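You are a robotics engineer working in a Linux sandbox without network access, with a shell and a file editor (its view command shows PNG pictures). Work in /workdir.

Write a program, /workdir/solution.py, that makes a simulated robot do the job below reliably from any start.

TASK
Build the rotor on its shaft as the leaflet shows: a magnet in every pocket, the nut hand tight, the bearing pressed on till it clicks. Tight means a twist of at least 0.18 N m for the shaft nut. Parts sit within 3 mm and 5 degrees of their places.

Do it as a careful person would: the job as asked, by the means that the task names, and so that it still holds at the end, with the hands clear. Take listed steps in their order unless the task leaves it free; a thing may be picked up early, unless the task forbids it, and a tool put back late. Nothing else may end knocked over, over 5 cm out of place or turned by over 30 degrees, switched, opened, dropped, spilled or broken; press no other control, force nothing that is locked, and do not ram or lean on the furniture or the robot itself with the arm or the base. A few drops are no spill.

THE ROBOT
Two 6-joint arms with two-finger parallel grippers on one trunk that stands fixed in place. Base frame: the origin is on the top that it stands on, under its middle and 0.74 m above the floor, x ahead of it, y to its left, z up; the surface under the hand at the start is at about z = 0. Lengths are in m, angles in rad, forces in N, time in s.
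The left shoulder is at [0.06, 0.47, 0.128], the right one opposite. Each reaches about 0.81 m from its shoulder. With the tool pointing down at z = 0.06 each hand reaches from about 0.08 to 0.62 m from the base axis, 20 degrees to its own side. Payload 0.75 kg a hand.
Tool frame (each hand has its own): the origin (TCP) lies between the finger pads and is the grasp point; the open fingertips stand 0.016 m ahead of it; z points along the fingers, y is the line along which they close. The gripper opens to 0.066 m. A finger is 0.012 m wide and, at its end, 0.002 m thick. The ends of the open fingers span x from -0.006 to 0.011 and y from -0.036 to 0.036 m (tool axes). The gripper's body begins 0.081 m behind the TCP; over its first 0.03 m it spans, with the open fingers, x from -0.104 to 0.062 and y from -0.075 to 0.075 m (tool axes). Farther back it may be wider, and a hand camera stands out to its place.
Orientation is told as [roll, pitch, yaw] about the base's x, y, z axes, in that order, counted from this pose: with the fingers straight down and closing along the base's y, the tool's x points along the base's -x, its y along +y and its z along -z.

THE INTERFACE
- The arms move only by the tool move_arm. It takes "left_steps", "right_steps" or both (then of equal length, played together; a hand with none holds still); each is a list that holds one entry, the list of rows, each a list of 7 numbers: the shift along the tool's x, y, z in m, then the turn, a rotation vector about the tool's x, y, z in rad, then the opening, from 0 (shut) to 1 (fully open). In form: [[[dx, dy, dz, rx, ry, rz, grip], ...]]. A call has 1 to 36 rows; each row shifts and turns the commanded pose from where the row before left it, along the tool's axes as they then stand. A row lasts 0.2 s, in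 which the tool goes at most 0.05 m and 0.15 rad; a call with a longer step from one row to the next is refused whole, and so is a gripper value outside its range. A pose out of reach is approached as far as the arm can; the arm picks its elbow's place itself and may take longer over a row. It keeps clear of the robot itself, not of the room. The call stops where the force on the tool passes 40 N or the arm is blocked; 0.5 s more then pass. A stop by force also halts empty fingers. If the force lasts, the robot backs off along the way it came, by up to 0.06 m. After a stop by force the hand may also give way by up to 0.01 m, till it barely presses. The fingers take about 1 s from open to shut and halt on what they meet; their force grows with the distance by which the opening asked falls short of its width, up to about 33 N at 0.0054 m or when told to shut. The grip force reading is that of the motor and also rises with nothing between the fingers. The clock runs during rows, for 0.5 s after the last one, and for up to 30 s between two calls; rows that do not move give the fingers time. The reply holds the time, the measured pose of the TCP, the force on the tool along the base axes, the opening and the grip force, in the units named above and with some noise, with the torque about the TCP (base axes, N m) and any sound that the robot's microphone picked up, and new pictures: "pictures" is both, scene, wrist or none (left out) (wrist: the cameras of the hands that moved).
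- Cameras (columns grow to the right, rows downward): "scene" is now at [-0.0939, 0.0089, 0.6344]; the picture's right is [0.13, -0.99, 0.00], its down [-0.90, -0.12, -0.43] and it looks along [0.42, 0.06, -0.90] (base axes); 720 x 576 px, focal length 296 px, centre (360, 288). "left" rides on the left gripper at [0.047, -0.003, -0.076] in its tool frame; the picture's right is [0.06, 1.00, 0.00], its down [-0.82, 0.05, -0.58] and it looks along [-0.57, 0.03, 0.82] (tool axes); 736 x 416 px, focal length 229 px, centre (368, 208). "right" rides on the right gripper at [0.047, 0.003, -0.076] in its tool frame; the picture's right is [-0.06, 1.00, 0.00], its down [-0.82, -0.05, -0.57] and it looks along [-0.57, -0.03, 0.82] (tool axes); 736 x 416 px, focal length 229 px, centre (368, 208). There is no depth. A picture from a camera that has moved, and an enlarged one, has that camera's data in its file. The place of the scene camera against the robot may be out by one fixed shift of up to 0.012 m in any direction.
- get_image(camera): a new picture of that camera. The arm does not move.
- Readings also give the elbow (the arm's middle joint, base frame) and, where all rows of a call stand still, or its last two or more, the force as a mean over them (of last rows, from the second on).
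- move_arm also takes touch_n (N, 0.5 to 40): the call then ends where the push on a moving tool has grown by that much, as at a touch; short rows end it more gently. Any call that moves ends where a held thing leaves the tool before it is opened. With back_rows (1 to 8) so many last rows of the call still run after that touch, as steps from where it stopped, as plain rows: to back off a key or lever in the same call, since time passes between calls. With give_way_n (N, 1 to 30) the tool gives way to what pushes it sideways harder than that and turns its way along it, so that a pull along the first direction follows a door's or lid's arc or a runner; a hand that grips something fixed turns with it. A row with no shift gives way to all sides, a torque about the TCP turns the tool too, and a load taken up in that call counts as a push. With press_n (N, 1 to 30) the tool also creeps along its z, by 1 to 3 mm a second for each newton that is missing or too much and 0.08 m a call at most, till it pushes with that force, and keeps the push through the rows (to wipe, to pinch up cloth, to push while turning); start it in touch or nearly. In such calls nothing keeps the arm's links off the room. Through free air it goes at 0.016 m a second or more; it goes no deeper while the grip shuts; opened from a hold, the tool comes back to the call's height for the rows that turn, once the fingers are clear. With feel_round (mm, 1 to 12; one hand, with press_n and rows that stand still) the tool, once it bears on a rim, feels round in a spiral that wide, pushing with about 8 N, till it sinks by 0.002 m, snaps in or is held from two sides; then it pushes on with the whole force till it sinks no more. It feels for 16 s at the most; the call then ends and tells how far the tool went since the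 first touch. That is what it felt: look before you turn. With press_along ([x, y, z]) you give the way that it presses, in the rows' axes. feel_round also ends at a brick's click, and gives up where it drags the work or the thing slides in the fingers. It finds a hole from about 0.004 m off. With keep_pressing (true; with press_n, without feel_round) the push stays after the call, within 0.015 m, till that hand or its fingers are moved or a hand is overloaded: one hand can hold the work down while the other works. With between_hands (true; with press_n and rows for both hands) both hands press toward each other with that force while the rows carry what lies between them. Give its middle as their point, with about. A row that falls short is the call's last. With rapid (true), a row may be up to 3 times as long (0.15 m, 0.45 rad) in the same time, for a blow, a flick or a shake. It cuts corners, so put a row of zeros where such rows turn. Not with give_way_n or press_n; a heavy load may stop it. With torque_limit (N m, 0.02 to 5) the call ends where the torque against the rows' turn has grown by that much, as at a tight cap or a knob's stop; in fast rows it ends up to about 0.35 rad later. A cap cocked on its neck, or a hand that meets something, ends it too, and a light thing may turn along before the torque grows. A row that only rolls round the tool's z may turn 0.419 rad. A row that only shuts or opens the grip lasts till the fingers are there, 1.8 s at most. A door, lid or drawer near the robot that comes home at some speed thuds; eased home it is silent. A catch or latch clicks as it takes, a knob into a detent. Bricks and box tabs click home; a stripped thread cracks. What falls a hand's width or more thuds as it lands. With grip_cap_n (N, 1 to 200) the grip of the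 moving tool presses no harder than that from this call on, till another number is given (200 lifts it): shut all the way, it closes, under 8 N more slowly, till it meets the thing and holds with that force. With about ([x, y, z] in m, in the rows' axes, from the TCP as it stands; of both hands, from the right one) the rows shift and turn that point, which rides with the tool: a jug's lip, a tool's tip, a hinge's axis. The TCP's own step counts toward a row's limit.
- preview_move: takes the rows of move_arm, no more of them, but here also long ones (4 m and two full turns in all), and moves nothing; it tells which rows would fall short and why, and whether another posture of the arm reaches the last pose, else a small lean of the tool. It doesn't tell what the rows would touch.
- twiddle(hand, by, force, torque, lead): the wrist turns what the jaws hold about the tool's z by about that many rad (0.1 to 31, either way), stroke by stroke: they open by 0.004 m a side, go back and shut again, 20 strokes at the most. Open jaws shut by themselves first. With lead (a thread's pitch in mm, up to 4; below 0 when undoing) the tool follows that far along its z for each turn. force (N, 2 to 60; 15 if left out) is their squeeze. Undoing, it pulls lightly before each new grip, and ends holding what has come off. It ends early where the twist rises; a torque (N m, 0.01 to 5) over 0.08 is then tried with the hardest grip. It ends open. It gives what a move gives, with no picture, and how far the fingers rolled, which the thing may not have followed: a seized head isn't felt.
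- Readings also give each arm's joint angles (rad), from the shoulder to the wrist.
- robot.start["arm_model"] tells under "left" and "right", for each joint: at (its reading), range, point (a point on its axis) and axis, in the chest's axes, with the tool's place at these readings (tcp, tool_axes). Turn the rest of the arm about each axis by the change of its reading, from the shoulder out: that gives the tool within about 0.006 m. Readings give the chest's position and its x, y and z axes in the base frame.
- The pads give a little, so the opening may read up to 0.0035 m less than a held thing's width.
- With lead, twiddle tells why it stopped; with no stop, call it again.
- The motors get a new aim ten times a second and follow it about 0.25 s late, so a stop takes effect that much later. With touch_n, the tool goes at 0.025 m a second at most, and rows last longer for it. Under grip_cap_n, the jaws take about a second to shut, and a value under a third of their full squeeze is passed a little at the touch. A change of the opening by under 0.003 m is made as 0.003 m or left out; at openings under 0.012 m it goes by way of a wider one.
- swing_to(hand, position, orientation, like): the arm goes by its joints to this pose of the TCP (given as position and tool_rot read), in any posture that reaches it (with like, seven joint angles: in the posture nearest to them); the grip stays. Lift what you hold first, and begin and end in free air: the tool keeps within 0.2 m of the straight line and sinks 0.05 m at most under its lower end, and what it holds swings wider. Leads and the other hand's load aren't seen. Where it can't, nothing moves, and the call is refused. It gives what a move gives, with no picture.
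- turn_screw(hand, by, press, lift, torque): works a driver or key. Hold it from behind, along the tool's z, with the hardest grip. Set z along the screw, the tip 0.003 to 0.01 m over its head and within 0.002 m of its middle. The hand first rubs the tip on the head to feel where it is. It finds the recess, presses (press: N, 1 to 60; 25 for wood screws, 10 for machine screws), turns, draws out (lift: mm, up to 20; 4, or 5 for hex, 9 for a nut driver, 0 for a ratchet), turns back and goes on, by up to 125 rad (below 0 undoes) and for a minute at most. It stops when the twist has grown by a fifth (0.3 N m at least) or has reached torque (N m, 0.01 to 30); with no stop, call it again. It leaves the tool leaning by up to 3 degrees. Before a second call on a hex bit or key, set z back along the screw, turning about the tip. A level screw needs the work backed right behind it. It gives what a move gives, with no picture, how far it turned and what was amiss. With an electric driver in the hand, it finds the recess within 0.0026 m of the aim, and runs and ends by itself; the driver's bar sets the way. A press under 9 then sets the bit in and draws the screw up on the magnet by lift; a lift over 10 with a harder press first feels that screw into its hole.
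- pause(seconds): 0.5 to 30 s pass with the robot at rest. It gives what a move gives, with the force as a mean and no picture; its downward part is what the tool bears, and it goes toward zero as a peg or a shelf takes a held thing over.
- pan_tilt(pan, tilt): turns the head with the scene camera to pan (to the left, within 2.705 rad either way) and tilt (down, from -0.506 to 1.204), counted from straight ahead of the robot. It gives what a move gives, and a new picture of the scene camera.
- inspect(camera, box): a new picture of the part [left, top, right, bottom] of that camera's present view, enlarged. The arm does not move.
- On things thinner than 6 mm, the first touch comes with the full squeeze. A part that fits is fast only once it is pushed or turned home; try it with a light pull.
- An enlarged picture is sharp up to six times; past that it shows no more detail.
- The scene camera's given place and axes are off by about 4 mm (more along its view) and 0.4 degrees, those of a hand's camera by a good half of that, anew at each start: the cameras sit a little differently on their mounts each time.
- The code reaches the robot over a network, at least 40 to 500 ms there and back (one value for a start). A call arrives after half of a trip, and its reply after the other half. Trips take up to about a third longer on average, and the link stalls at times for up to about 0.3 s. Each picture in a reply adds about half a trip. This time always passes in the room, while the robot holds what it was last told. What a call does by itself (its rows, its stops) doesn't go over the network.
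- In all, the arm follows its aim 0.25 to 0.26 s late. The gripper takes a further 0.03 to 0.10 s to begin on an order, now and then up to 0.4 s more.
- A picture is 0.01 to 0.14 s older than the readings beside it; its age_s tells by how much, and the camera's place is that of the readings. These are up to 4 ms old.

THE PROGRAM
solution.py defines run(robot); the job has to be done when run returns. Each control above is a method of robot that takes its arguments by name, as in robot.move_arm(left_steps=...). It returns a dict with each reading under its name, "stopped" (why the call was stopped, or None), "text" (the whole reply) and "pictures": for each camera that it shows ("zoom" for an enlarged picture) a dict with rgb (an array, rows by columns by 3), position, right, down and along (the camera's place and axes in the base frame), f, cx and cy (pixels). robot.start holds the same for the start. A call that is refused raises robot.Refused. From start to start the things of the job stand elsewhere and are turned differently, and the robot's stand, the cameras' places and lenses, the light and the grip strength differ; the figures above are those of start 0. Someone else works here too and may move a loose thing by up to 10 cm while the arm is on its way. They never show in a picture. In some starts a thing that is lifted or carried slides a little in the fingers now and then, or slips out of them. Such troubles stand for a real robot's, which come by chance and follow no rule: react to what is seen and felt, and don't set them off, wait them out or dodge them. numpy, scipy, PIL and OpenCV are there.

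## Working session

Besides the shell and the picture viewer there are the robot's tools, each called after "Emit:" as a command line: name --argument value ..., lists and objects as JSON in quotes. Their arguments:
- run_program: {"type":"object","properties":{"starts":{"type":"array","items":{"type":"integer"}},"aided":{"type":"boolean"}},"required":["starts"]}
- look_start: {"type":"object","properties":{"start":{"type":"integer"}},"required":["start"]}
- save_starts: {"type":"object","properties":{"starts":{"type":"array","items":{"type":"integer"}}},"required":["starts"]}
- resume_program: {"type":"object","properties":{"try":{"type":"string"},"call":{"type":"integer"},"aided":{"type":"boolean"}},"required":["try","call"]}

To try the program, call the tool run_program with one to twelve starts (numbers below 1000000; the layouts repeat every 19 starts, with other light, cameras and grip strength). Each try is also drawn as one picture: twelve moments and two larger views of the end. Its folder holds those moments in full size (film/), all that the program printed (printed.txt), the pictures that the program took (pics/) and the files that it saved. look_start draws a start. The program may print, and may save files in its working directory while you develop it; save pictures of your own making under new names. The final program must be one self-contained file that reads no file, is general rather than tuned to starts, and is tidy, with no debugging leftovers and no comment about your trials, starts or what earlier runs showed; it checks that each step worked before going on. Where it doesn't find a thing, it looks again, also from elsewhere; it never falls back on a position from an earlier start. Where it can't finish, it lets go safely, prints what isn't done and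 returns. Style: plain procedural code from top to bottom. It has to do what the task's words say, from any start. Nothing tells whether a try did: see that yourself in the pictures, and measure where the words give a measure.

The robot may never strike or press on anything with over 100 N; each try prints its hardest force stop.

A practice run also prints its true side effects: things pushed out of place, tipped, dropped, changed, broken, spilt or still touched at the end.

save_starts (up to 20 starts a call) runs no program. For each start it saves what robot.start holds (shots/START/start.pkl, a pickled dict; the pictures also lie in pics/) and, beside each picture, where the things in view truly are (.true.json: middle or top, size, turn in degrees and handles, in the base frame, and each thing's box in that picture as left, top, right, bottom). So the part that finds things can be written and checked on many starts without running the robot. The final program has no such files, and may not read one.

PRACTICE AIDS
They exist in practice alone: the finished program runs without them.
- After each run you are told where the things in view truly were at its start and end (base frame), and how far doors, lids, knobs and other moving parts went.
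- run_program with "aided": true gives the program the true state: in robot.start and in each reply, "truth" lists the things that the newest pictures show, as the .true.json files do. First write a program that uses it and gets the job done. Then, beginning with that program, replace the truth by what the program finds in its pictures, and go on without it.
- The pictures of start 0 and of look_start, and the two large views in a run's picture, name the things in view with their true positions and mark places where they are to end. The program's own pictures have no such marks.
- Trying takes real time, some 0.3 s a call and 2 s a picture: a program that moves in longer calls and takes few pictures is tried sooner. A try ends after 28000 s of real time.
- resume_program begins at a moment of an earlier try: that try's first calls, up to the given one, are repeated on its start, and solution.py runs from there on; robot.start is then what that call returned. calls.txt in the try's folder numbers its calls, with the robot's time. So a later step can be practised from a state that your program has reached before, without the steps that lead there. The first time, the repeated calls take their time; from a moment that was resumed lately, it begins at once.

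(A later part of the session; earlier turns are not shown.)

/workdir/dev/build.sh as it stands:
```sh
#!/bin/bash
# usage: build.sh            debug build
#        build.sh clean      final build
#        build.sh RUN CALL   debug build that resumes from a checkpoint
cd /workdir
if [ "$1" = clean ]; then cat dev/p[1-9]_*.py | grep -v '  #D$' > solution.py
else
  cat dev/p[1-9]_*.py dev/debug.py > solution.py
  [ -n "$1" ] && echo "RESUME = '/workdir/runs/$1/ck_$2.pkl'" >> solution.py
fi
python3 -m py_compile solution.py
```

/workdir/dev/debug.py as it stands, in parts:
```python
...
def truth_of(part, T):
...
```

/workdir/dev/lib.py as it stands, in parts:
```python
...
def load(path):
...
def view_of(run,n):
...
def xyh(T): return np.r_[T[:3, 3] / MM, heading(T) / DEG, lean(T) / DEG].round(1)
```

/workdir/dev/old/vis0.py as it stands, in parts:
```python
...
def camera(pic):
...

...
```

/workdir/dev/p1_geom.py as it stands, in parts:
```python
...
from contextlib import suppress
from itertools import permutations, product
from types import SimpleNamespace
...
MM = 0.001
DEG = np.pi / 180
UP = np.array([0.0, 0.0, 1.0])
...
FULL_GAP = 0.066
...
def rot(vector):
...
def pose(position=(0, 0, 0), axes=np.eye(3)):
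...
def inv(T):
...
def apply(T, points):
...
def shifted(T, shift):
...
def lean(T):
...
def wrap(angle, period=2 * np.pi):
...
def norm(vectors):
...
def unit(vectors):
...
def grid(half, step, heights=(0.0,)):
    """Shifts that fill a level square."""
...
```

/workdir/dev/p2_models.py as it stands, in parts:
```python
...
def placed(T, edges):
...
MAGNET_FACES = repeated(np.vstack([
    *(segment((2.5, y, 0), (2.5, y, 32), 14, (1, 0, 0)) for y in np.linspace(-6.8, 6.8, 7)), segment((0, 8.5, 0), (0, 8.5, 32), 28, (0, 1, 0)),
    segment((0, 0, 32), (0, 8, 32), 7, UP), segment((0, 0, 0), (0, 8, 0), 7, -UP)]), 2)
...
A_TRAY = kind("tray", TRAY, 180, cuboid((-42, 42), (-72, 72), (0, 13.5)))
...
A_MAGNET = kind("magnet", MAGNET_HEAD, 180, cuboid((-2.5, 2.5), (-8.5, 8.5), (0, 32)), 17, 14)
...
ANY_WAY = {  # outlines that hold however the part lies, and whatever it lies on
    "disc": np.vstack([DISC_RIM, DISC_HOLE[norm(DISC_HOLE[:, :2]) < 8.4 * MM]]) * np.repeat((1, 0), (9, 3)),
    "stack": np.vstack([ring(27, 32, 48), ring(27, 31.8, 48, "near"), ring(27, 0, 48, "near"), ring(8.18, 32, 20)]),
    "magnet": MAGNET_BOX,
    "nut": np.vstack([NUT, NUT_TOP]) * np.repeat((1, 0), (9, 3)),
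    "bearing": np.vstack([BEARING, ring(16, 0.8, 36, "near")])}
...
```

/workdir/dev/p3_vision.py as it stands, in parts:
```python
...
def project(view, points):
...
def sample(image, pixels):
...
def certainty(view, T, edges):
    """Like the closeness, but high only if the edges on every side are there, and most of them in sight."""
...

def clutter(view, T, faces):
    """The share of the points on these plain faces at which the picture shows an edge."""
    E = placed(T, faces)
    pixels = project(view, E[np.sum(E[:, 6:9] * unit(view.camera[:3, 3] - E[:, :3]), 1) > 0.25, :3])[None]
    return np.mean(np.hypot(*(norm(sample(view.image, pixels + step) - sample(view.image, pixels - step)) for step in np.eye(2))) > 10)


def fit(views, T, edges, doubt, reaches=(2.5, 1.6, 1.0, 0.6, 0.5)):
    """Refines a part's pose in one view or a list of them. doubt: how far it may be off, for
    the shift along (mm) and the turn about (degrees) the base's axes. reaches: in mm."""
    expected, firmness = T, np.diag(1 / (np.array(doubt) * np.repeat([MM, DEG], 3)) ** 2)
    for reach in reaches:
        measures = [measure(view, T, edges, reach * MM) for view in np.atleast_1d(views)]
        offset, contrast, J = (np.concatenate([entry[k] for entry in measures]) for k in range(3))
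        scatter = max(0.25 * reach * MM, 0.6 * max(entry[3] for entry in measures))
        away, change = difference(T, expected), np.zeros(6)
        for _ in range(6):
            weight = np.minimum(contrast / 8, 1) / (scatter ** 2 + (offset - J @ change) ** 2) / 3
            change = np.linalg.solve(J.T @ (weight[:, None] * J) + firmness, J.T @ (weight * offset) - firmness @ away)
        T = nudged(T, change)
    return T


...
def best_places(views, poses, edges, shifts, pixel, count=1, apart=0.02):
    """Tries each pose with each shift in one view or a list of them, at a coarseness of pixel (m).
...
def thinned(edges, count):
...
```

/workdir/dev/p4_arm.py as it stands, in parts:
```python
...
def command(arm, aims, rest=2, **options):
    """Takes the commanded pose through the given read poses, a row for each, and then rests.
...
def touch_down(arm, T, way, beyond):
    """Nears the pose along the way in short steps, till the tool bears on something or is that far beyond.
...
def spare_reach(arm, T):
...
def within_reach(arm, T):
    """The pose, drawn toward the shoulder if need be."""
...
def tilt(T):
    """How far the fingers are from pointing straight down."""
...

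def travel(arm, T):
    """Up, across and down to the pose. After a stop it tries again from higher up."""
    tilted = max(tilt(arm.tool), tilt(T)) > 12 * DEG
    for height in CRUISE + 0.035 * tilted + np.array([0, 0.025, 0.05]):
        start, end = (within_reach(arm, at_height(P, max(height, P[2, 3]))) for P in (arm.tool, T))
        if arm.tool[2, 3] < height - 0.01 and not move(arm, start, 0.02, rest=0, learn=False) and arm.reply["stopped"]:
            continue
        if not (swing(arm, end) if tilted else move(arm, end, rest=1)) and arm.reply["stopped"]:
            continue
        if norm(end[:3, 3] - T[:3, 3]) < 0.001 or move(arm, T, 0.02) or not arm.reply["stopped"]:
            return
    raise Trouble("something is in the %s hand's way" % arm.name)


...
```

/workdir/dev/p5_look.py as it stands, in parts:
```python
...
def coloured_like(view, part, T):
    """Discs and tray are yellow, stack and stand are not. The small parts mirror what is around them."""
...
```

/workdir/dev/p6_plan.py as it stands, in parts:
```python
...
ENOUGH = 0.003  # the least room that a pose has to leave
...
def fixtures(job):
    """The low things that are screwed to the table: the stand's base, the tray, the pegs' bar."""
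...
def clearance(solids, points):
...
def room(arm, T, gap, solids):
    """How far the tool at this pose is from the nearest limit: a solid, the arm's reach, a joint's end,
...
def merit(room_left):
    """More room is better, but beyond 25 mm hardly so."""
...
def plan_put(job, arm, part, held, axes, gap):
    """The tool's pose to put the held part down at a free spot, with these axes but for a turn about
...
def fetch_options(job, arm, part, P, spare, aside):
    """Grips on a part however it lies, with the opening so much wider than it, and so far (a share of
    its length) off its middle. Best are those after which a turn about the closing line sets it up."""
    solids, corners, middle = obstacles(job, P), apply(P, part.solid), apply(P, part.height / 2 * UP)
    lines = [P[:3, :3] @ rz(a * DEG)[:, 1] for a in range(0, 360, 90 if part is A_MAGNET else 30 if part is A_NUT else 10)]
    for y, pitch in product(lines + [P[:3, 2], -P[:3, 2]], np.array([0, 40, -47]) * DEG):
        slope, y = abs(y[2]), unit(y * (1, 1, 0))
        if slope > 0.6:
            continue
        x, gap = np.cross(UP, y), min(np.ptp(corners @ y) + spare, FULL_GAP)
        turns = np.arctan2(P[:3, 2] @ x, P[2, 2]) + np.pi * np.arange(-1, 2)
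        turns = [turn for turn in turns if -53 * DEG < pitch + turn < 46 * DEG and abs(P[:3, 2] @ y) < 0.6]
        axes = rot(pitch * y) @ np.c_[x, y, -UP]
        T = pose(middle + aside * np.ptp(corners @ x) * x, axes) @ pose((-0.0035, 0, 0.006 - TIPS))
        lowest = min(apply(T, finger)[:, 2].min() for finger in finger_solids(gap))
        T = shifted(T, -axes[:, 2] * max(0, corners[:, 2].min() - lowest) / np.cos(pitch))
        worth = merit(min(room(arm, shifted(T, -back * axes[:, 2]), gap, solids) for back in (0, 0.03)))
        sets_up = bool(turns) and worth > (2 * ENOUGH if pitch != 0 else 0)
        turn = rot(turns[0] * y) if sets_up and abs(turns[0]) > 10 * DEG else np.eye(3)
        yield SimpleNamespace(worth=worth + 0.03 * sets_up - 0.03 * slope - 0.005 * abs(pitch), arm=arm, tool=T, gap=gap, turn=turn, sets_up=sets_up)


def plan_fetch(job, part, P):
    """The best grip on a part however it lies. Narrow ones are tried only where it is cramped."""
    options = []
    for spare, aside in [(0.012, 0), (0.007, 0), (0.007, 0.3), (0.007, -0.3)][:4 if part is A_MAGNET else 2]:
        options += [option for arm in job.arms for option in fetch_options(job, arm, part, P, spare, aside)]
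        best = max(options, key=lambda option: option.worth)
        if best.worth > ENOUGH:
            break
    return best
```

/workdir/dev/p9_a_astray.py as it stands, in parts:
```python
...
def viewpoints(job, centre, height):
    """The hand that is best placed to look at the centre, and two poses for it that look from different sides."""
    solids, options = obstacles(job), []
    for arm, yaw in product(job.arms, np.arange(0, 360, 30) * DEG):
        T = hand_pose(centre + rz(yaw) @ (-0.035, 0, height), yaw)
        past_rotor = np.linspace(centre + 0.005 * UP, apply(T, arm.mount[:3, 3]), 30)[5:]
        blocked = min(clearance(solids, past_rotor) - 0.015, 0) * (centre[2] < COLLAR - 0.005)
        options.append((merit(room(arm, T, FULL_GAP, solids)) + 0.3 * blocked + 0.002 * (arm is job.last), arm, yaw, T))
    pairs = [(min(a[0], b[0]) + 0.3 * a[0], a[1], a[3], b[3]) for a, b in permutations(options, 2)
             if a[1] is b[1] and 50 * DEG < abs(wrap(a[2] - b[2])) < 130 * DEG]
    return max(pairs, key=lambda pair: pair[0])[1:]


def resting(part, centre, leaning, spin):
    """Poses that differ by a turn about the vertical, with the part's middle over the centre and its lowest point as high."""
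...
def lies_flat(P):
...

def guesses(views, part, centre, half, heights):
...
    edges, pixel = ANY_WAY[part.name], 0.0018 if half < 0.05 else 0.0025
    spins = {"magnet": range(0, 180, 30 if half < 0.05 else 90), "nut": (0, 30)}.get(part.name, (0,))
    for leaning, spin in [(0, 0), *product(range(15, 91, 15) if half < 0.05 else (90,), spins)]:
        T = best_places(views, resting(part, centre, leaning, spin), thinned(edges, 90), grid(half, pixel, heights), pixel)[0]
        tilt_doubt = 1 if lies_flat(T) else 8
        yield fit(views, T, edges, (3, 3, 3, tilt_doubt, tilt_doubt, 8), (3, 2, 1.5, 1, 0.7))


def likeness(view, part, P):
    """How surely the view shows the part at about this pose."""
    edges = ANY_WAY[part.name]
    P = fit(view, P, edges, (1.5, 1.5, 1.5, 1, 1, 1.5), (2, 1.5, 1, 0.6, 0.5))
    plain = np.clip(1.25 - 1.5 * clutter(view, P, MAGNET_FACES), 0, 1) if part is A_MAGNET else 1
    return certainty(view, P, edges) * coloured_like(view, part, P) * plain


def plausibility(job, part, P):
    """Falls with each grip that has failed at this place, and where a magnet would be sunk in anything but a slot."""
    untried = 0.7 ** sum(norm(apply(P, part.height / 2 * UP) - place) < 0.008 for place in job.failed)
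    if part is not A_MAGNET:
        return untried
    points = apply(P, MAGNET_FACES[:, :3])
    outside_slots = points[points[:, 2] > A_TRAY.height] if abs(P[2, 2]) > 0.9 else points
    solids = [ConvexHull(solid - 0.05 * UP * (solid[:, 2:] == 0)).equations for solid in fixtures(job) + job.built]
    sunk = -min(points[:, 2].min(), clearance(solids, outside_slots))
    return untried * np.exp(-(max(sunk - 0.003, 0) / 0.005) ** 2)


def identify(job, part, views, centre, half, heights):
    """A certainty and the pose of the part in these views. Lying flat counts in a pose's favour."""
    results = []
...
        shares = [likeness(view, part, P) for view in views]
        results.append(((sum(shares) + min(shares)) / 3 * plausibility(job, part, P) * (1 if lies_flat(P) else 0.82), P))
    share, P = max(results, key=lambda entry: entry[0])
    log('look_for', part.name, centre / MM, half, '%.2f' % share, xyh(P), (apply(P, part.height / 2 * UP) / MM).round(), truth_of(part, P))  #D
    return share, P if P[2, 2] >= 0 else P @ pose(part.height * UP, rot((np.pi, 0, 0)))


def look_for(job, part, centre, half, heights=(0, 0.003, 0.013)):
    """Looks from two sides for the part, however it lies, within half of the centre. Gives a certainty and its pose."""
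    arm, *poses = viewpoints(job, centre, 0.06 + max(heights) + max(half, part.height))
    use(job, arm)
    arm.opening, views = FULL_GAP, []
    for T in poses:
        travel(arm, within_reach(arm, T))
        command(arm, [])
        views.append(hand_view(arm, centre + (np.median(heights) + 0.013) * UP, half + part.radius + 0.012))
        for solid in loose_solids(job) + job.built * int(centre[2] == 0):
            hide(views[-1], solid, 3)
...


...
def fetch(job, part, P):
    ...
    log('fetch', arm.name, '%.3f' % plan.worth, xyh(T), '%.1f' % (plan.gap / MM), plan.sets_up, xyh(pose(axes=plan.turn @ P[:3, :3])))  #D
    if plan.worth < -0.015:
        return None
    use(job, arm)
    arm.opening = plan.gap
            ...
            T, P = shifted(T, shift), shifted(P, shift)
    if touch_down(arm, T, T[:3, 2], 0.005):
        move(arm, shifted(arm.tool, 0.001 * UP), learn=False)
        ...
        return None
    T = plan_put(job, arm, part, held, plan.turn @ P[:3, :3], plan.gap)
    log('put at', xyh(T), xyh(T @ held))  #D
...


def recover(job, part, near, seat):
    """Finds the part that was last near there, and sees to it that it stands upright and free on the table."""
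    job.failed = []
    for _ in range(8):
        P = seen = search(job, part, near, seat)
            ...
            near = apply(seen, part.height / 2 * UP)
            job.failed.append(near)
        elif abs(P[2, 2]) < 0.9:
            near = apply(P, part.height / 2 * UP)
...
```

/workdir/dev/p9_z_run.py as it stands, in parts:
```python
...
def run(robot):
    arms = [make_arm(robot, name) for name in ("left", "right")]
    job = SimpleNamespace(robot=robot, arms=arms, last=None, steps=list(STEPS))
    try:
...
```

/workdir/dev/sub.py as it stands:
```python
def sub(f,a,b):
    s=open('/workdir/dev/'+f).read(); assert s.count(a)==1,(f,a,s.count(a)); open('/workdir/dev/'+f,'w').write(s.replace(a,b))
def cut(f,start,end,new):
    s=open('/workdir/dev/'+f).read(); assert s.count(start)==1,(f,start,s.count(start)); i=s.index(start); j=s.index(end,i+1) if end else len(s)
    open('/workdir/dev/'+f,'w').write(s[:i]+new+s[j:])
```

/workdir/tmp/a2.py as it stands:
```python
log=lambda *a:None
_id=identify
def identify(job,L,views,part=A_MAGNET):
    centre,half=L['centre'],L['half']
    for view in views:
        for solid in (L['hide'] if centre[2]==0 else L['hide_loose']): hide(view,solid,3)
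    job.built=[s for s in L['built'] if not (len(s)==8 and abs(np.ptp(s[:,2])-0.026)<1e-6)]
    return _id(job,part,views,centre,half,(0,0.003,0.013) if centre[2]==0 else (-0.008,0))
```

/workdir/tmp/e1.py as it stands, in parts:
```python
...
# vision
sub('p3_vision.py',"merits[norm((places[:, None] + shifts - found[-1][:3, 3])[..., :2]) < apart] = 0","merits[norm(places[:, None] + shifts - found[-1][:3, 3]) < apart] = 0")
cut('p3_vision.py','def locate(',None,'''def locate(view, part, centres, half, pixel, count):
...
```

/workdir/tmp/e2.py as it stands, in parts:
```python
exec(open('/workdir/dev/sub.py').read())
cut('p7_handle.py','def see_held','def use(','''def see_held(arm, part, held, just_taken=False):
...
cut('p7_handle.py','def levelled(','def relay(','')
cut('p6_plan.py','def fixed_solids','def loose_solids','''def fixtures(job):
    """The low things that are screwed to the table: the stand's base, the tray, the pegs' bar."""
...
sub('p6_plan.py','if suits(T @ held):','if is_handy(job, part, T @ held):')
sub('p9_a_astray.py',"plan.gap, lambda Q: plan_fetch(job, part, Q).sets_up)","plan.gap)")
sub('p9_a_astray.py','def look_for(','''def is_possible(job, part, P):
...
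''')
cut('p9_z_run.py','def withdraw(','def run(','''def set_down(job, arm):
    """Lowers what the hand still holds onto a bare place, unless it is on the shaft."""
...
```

```bash
cd /workdir; cat > tmp/e3.py <<'E'
exec(open('/workdir/dev/sub.py').read())
cut('p3_vision.py','def clutter(','def fit(','')
cut('p9_a_astray.py','def guesses(','def plausibility(','''def guesses(views, part, centre, half, heights):
    """The part's likeliest pose for each of the ways in which it may lean, with the views' cameras
    shifted by the few millimetres that make them agree on it."""
    edges, pixel = thinned(ANY_WAY[part.name], 90), 0.0018 if half < 0.05 else 0.0025
    spins = {"magnet": range(0, 180, 30 if half < 0.05 else 90), "nut": (0, 30)}.get(part.name, (0,))
    for leaning, spin in [(0, 0), *product(range(15, 91, 15) if half < 0.05 else (90,), spins)]:
        T = best_places(views, resting(part, centre, leaning, spin), edges, grid(half, pixel, heights), pixel)[0]
        agreeing = [copy(view) for view in views]
        for view in agreeing:
            view.camera = T @ inv(best_places(view, [T], edges, grid(0.004, 0.001), 0.0012)[0]) @ view.camera
        tilt_doubt = 1 if lies_flat(T) else 8
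        yield fit(agreeing, T, ANY_WAY[part.name], (3, 3, 3, tilt_doubt, tilt_doubt, 8), (3, 2, 1.5, 1, 0.7)), agreeing


def plainness(view, P):
    """Whether the faces of a magnet at this pose look right: without edges on them, the upper one not yellow."""
    faces = placed(P, MAGNET_FACES)
    red, _, blue = sample(view.image, project(view, faces[faces[:, 8] > faces[:, 8].max() - 0.01, :3])[None])[0].T
    pixels = project(view, faces[np.sum(faces[:, 6:9] * unit(view.camera[:3, 3] - faces[:, :3]), 1) > 0.25, :3])[None]
    slopes = np.hypot(*(norm(sample(view.image, pixels + step) - sample(view.image, pixels - step)) for step in np.eye(2)))
    return np.clip(1.25 - 1.5 * np.mean(slopes > 10), 0, 1) * (np.median(red / blue) < 1.22)


def likeness(view, part, P):
    """How surely the view shows the part at about this pose."""
    edges = ANY_WAY[part.name]
    P = fit(view, P, edges, (1.5, 1.5, 1.5, 1, 1, 1.5), (1.5, 1, 0.6, 0.5))
    return certainty(view, P, edges) * (plainness(view, P) if part is A_MAGNET else coloured_like(view, part, P))


''')
sub('p9_a_astray.py','''    for P in guesses(views, part, centre, half, heights):
        shares = [likeness(view, part, P) for view in views]
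''','''    for P, agreeing in guesses(views, part, centre, half, heights):
        shares = [likeness(view, part, P) for view in agreeing]
''')
sub('p1_geom.py','from itertools','from copy import copy\nfrom itertools')
sub('p9_a_astray.py','for place in job.failed)','for place, _ in job.failed)')
E
python3 tmp/e3.py; python3 tmp/ev.py a2; cat > tmp/t30.py <<'E'
exec(open('/workdir/dev/looks.py').read())
log=lambda *a:None
ck=pickle.load(open('/workdir/runs/033_start57/ck_298.pkl','rb')); job=SimpleNamespace(**ck['rest']); job.failed=[]
for ns,c in [((366,371),(174,-31)),((385,390),(174,-31)),((69,74),(199,41)),((89,94),(221,-131)),((534,539),(277,-131))]:
    try: views=[view_of('033_start57',n)[0] for n in ns]
    except KeyError: print(ns,'?'); continue
    s,P=identify(job,A_MAGNET,views,np.r_[c,0]*MM,0.025,(0,0.003,0.013)); print(ns,'%.2f'%s,xyh(P))
E
python3 tmp/t30.py
```

```text
NEG false false 38 107:0.37 109:0.36 9:0.34 12:0.27 1:0.27 118:0.26 82:0.26 24:0.24 7:0.24 42:0.24 114:0.23 77:0.22 55:0.22 15:0.21 | median 0.18
NEG rotor false 24 83:0.44 86:0.40 100:0.38 17:0.37 10:0.37 56:0.35 2:0.33 46:0.33 43:0.32 105:0.31 35:0.31 91:0.30 67:0.29 49:0.29 | median 0.29
false 1 69:0.42 | median 0.42
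near 7 106:0.78[-2,-2,6,-4,1] 116:0.74[2,-4,7,-1,1] 20:0.65[-1,-3,7,-2,0] 44:0.64[3,1,10,-40,0] 78:0.56[0,-1,7,1,-5] 26:0.49[-1,-3,4,-11,0] 113:0.25[-1,1,-9,1,0] | median 0.64
near* 2 14:0.72[2,-3,7,-1,0] 3:0.43[5,1,0,-14,0] | median 0.58
ok 48 68:0.31 18:0.48 8:0.52 23:0.54 13:0.55 38:0.56 66:0.56 110:0.57 28:0.58 40:0.58 102:0.60 60:0.61 32:0.62 101:0.63 | median 0.72
ok* 1 75:0.84 | median 0.84
time 4.1
(366, 371) 0.83 [188.6 -38.1   5.1 149.4  86.8]
(385, 390) 0.83 [187.7 -38.    4.5 150.3  87.3]
(69, 74) 0.74 [203.   25.9  13.8 -73.8  89.5]
(89, 94) 0.22 [ 202.7 -104.1   16.1  -27.1   84.9]
(534, 539) 0.28 [ 250.3 -109.9   18.6   83.5   30.3]
```

```bash
cd /workdir; cat > tmp/e3.py <<'E'
exec(open('/workdir/dev/sub.py').read())
cut('p9_a_astray.py','def guesses(','def plainness(','''def guesses(views, part, centre, half, heights):
    """The part's likeliest pose for each of the ways in which it may lean."""
    edges, pixel = thinned(ANY_WAY[part.name], 90), 0.0018 if half < 0.05 else 0.0025
    spins = {"magnet": range(0, 180, 30 if half < 0.05 else 90), "nut": (0, 30)}.get(part.name, (0,))
    return [best_places(views, resting(part, centre, leaning, spin), edges, grid(half, pixel, heights), pixel)[0]
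            for leaning, spin in [(0, 0), *product(range(15, 91, 15) if half < 0.05 else (90,), spins)]]


def aligned(view, part, P):
    """The view, with its camera shifted by the few millimetres that put the part at P."""
    seen = best_places(view, [P], thinned(ANY_WAY[part.name], 90), grid(0.004, 0.001), 0.0012)[0]
    return SimpleNamespace(**dict(vars(view), camera=P @ inv(seen) @ view.camera))


''')
cut('p9_a_astray.py','def plausibility(','def look_for(','''def plausibility(job, part, P):
    """Falls with each grip that has failed at this place, and where a magnet would float or be sunk in anything but a slot."""
    untried = 0.7 ** sum(norm(apply(P, part.height / 2 * UP) - place) < 0.008 for place, _ in job.failed)
    if part is not A_MAGNET:
        return untried
    points = apply(P, MAGNET_FACES[:, :3])
    outside_slots = points[points[:, 2] > A_TRAY.height] if abs(P[2, 2]) > 0.9 else points
    solids = [ConvexHull(solid - 0.05 * UP * (solid[:, 2:] == 0)).equations for solid in fixtures(job) + job.built + loose_solids(job)]
    gap = min(points[:, 2].min(), clearance(solids, outside_slots))
    return untried * np.exp(-(max(abs(gap) - 0.0025, 0) / 0.007) ** 2)


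def identify(job, part, views, centre, half, heights):
    """A certainty and the pose of the part in these views. It counts in a pose's favour
    if it lies flat, and if the views agree on it as they are."""
    results = []
    for guess in guesses(views, part, centre, half, heights):
        tilt_doubt = 1 if lies_flat(guess) else 8
        for trust, pair in ((1, views), (0.9, [aligned(view, part, guess) for view in views])):
            P = fit(pair, guess, ANY_WAY[part.name], (3, 3, 3, tilt_doubt, tilt_doubt, 8), (3, 2, 1.5, 1, 0.7))
            shares = [likeness(view, part, P) for view in pair]
            results.append(((sum(shares) + min(shares)) / 3 * trust * plausibility(job, part, P) * (1 if lies_flat(P) else 0.82), P))
    share, P = max(results, key=lambda entry: entry[0])
    log('look_for', part.name, centre / MM, half, '%.2f' % share, xyh(P), (apply(P, part.height / 2 * UP) / MM).round(), truth_of(part, P))  #D
    return share, P if P[2, 2] >= 0 else P @ pose(part.height * UP, rot((np.pi, 0, 0)))


''')
sub('p1_geom.py','from copy import copy\n','')
E
python3 tmp/e3.py; cat >> tmp/a2.py <<'E'
_id2=identify
def identify(job,L,views):
    global loose_solids
    loose_solids=lambda job:L['hide_loose']
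    return _id2(job,L,views)
E
python3 tmp/ev.py a2; python3 tmp/t30.py
```

```text
NEG false false 38 107:0.37 109:0.37 12:0.34 9:0.31 7:0.28 114:0.27 82:0.26 24:0.25 1:0.25 77:0.25 118:0.25 120:0.24 42:0.24 53:0.22 | median 0.19
NEG rotor false 24 83:0.43 86:0.40 79:0.38 35:0.38 10:0.37 2:0.36 17:0.35 100:0.34 43:0.33 59:0.33 105:0.33 46:0.33 56:0.31 25:0.31 | median 0.32
near 3 116:0.67[2,-4,7,-1,1] 44:0.63[8,0,0,0,0] 26:0.44[-1,-3,4,-11,0] | median 0.63
near* 1 14:0.65[2,-3,7,-1,0] | median 0.65
ok 54 113:0.40 69:0.42 3:0.44 68:0.45 23:0.49 8:0.50 60:0.55 18:0.56 38:0.58 110:0.58 32:0.59 112:0.62 80:0.62 20:0.64 | median 0.73
ok* 1 75:0.84 | median 0.84
time 5.9
(366, 371) 0.74 [188.6 -38.1   5.1 149.4  86.8]
(385, 390) 0.75 [187.7 -38.    4.5 150.3  87.3]
(69, 74) 0.66 [203.   25.9  13.8 -73.8  89.5]
(89, 94) 0.22 [ 237.2 -100.3    6.4 -157.3   88.6]
(534, 539) 0.24 [ 250.3 -109.9   18.6   83.5   30.3]
```

```bash
cd /workdir; cat > tmp/e3.py <<'E'
exec(open('/workdir/dev/sub.py').read())
sub('p6_plan.py','''        yield SimpleNamespace(worth=worth + 0.03 * sets_up - 0.03 * slope - 0.005 * abs(pitch), arm=arm, tool=T, gap=gap, turn=turn, sets_up=sets_up)
''','''        failures = sum(norm(middle - place) < 0.008 and abs(y @ line) > 0.9 for place, line in job.failed)
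        worth += 0.03 * sets_up - 0.03 * slope - 0.005 * abs(pitch) - 0.006 * failures
        yield SimpleNamespace(worth=worth, arm=arm, tool=T, gap=gap, turn=turn, sets_up=sets_up)
''')
sub('p6_plan.py','''        if best.worth > ENOUGH:
            break''','''        if best.worth > 3 * ENOUGH:
            break''')
sub('p9_a_astray.py','''    if plan.worth < -0.015:
        return None
''','''    job.failed.append((apply(P, middle), T[:3, 1]))
    if plan.worth < -0.015:
        return None
''')
sub('p9_a_astray.py','''    T = plan_put(job, arm, part, held, plan.turn''','''    job.failed.clear()
    T = plan_put(job, arm, part, held, plan.turn''')
sub('p9_a_astray.py','touch_down(arm, T, T[:3, 2], 0.005)','touch_down(arm, T, T[:3, 2], 0.008)')
sub('p9_a_astray.py','''    job.failed = []
''','')
sub('p9_a_astray.py','''            job.failed.append(near)
''','')
sub('p9_z_run.py','last=None, steps','last=None, failed=[], steps')
sub('p9_a_astray.py','''    """The hand that is best placed to look at the centre, and two poses for it that look from different sides."""''','''    """The hand that is best placed to look at the centre, and two poses for it that look from different sides.
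    No poses if there is no room for them."""''')
sub('p9_a_astray.py','''        options.append((merit(room(arm, T, FULL_GAP, solids)) + 0.3 * blocked + 0.002 * (arm is job.last), arm, yaw, T))
''','''        T = within_reach(arm, T) if spare_reach(arm, T) > -0.06 else T
        if room(arm, T, FULL_GAP, solids) > -0.005:
            options.append((merit(room(arm, T, FULL_GAP, solids)) + 0.3 * blocked + 0.002 * (arm is job.last), arm, yaw, T))
''')
sub('p9_a_astray.py','''    pairs = [(min(a[0], b[0]) + 0.3 * a[0], a[1], a[3], b[3]) for a, b in permutations(options, 2)
             if a[1] is b[1] and 50 * DEG < abs(wrap(a[2] - b[2])) < 130 * DEG]
    return max(pairs, key=lambda pair: pair[0])[1:]
''','''    pairs = [(min(a[0], b[0]) + 0.3 * a[0] + 0.02 * (50 * DEG < abs(wrap(a[2] - b[2])) < 130 * DEG), a[1], [a[3], b[3]])
             for a, b in permutations(options, 2) if a[1] is b[1]]
    return max(pairs, key=lambda pair: pair[0], default=(0, None, []))[1:]
''')
sub('p9_a_astray.py','''    arm, *poses = viewpoints(job, centre, 0.06 + max(heights) + max(half, part.height))
''','''    arm, poses = viewpoints(job, centre, 0.06 + max(heights) + max(half, part.height))
    if not poses:
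        return 0, pose()
''')
sub('p9_a_astray.py','''        travel(arm, within_reach(arm, T))
        command(arm, [])''','''        travel(arm, T)
        command(arm, [])''')
sub('p4_arm.py','''    tilted = max(tilt(arm.tool), tilt(T)) > 12 * DEG
''','''    if "robot's body" in arm.reply["text"] and arm.tool[2, 3] > 0.12:
        command(arm, [shifted(arm.read, 0.03 * unit(arm.read[:3, 3]))])
    tilted = max(tilt(arm.tool), tilt(T)) > 12 * DEG
''')
E
python3 tmp/e3.py; for r in 53 54 58 59; do echo == $r; grep -E 'DROPPED|RECOVERED|fetch|SLIPPED|FAILED|look_for|shut.*gap [0-1]\.' runs/033_start$r/log.txt | sed 's/  */ /g; s/look_for magnet//' | cut -c1-135 | awk '/DROPPED/{buf=""} {buf=buf"\n"$0} /RECOVERED/{n=$NF; if(n>130) print buf}'; done
```

```text
== 53

[ 53 77s] DROPPED [ 280.43 -184.53 144.51]
[ 72 99s]  [ 287.9 -218.85 0. ] 0.025 0.81 [ 294.4 -214.6 16.7 -1.1 89.9] [ 278. -215. 17.] TRUE [ 279 -221 17] -87.0 tilt 90
[ 72 99s] fetch right 0.009 [ 278.3 -212. 30.1 0. 180. ] 44.0 False [ 0. 0. 0. -1.1 89.9]
[112 170s]  [129.51 -23.43 0. ] 0.025 0.74 [140.1 -35. 2.2 124.1 90.8] [131. -22. 2.] TRUE [132 -27 3] 33.0 tilt 90
[112 170s] fetch left 0.025 [128.2 -23.8 15.7 0. 180. ] 44.1 False [ 0. 0. 0. -55.7 89.2]
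[155 244s]  [128.85 -23.9 0. ] 0.025 0.69 [137.5 -38.6 1.8 140.9 87.8] [129. -25. 2.] TRUE [131 -30 3] 33.0 tilt 90
[155 244s] fetch right 0.028 [133.1 -31.5 14.3 123.2 133. ] 30.1 True [ 0. 0. 0. -38.4 179.3]
[188 327s] RECOVERED [103.8 25.7 0.1 104.4 0. ] TRUE [102 27 16] -148.0 250.1 135
== 54

[312 640s] DROPPED [144.7 -80.79 173.75]
[330 672s]  [ 176. -155. 0.] 0.025 0.51 [ 187.5 -160.3 13.7 91.3 92. ] [ 187. -144. 13.] TRUE [ 178 -190 20] -90.0
[340 696s]  [ 59.12 -106.6 0. ] 0.025 0.08 [ 58.5 -113.1 1. 66.8 16.3] [ 63. -115. 16.] TRUE [ 52 -105 16] 146.0 tilt 180
[340 696s] fetch right -0.002 [ 187.3 -147.8 26.5 0. 180. ] 29.1 False [ 0. 0. 0. -89.7 88. ]
[355 731s] shut z 31.4 [-1. -1.3 4.3 -0.6 0.4 0.2] F [-0.5, -1.05, -0.38] gap 0.0
[368 758s]  [ 187.3 -144.33 0. ] 0.025 0.23 [ 163.6 -120.8 7.4 156.1 86.2] [ 180. -121. 8.] TRUE [ 178 -190 20] -90.0
[387 793s]  [ 175.45 -155.45 0. ] 0.025 0.26 [ 180.1 -148.2 5.9 -2.5 17.2] [ 183. -152. 21.] TRUE [ 178 -190 20] -90.0
[397 814s]  [265.77 -54.46 0. ] 0.025 0.08 [ 270.7 -55.9 3. -153.1 26.3] [264. -58. 17.] TRUE [269 -40 16] 86.0
[407 839s]  [ 59.51 -106.89 0. ] 0.025 0.09 [ 55.4 -103.9 3.7 122.4 10.7] [ 58. -105. 19.] TRUE [ 52 -105 16] 146.0 tilt 180
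[417 860s]  [ 51. -126.46 0. ] 0.025 0.16 [ 60.7 -116.2 16.3 -31.7 30.2] [ 57. -123. 30.] TRUE [ 52 -105 16] 146.0 tilt 180
[428 891s]  [ 146.78 -323.79 0. ] 0.025 0.70 [ 148.4 -308.6 9. -3.1 89.7] [ 148. -325. 9.] TRUE [ 142 -314 9] 76.0 tilt 90
[428 891s] fetch right 0.025 [ 147.8 -321.1 19.4 0. 180. ] 17.1 False [ 0. 0. 0. -3.1 89.7]
[471 981s]  [ 8.12 -167.61 0. ] 0.025 0.78 [ 17. -154.1 9.3 -32.8 90.9] [ 8. -168. 9.] TRUE [ 3 -156 9] -107.0 tilt 90
[471 981s] fetch right 0.047 [ 3.3 -175.4 14.7 -122.9 140. ] 17.0 True [ 0. 0. 0. 147.1 180. ]
[505 1072s] RECOVERED [ 7.7 -167.2 0.1 146.9 0. ] TRUE [ 1 -159 16] 56.0 432.0 193
== 58

[127 222s] DROPPED [250.99 -51.99 175.88]
[135 235s]  [241.56 -3.28 81.7 ] 0.025 0.26 [226.5 -25.5 79.4 163.7 39. ] [230. -16. 92.] 
[153 264s]  [275.79 -72.99 0. ] 0.025 0.63 [291.9 -75.7 2.2 -33.1 90.9] [277. -71. 2.] 
[153 264s] fetch left 0.000 [276.1 -72.4 13.6 0. 180. ] 39.1 False [ 0. 0. 0. 176.8 89.1]
[201 362s]  [368.57 -0.12 0. ] 0.025 0.63 [374. -15.2 1.4 -82.1 87.2] [370. 0. 2.] 
[201 362s] fetch left 0.002 [367. -0.4 14.6 0. 180. ] 44.3 False [ 0. 0. 0. -82.1 87.2]
[245 447s]  [128.98 46.89 0. ] 0.025 0.74 [ 117.2 36.5 3.4 -142.2 90.3] [129. 47. 3.] 
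[245 447s] fetch left 0.031 [138.8 56.4 13.8 42.7 140. ] 29.4 True [ 0. 0. 0. -132.4 180. ]
[278 520s] RECOVERED [127.5 45.7 0.1 127.6 0. ] 297.4 151
== 59

[ 53 78s] DROPPED [130.86 -21.26 175.19]
[ 71 99s]  [153.85 -75.92 0. ] 0.025 0.80 [134.2 -72.6 14.5 -1. 89.9] [150. -72. 15.] TRUE [151 -64 17] -89.0 tilt 90
[ 71 99s] fetch left 0.004 [150.2 -75.8 28.3 0. 180. ] 44.0 False [ 0. 0. 0. -1. 89.9]
[112 166s]  [247.88 -48.48 0. ] 0.025 0.63 [231.1 -49.4 1.5 0.5 90. ] [247. -49. 2.] TRUE [248 -41 3] -89.0 tilt 90
[112 166s] fetch right 0.026 [243.6 -49.1 15.5 0. 180. ] 29.1 False [ 0. 0. 0. 0.5 90. ]
[157 253s]  [248.45 -47.73 0. ] 0.025 0.86 [247.5 -33. 2.7 -85.7 89.2] [248. -49. 3.] TRUE [250 -39 3] -179.0 tilt 90
[157 253s] fetch right 0.031 [248. -59.3 17.3 91.1 133. ] 29.3 True [ 0. 0. 0. -85.6 0. ]
[191 320s] RECOVERED [274. -46. 0.1 4.9 0. ] TRUE [277 -35 16] -88.0 242.7 138

[327 547s] DROPPED [181.57 -28.15 173.53]
[345 568s]  [ 48.52 -103.22 0. ] 0.025 0.11 [ 52.9 -109.2 2.6 148.1 28.6] [ 59. -105. 17.] TRUE [ 57 -87 16] 58.0 tilt 180
[355 586s]  [ 155.97 -193.92 0. ] 0.025 0.70 [ 152.6 -207.1 5.8 76.3 88.7] [ 156. -191. 6.] TRUE [ 159 -183 6] 170.0 tilt 78
[355 586s] fetch right 0.005 [ 156.5 -188. 19.5 0. 180. ] 29.2 False [ 0. 0. 0. 76.3 88.7]
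[393 654s]  [ 249.44 -118.84 0. ] 0.025 0.73 [ 252.9 -103.1 2.9 -99.7 90. ] [ 249. -119. 3.] TRUE [ 252 -109 3] 167.0 tilt 90
[393 654s] fetch right 0.026 [ 245.9 -118. 16.4 0. 180. ] 44.0 False [ 0. 0. 0. 74. 90.]
[432 727s]  [ 248.77 -119.1 0. ] 0.025 0.55 [ 232.6 -116.5 6. 1.9 89.6] [ 248. -120. 6.] TRUE [ 251 -110 3] 77.0 tilt 90
[432 727s] fetch left 0.028 [ 236.4 -117.4 15.1 167.2 140. ] 29.8 True [ 0. 0. 0. -178. 179.9]
[471 815s] RECOVERED [ 249.2 -120.6 0.1 -27.9 0. ] 267.80000000000007 144

[498 854s] DROPPED [ 134.36 -110.38 176.48]
[516 875s]  [ 48.48 -102.72 0. ] 0.025 0.15 [ 48.9 -103.9 3. 81.7 19. ] [ 54. -103. 18.] 
[526 893s]  [131.44 0.36 0. ] 0.025 0.68 [129.7 14.7 9.8 3.6 79.8] [131. -1. 13.] 
[526 893s] fetch left 0.006 [131.2 -4.5 22.9 0. 180. ] 17.4 False [ 0. 0. 0. 3.6 79.8]
[569 979s]  [ 8.52 141.7 0. ] 0.025 0.83 [ 19.3 150.1 6.9 -55.8 90.9] [ 6. 141. 7.] 
[569 979s] fetch left 0.037 [ 10.4 143.9 16.2 -145.4 133. ] 17.1 True [ 0. 0. 0. -55. 0.]
[588 1024s] SLIPPED in fetch [ 12.8 144.5 109.7 -145.5 133.2]
[610 1054s]  [-11.87 126. 0. ] 0.025 0.84 [-25.6 121.7 6.7 119.3 89.4] [-12. 129. 7.] 
[610 1054s] fetch left 0.033 [ -7.1 131.9 16.4 -151.2 133. ] 17.1 True [ 0. 0. 0. 119.3 0. ]
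[642 1125s] RECOVERED [ 8.5 191.4 0. 89.2 0. ] 271.1 144
```

```bash
cd /workdir; dev/build.sh
```

```text
(no output)
```

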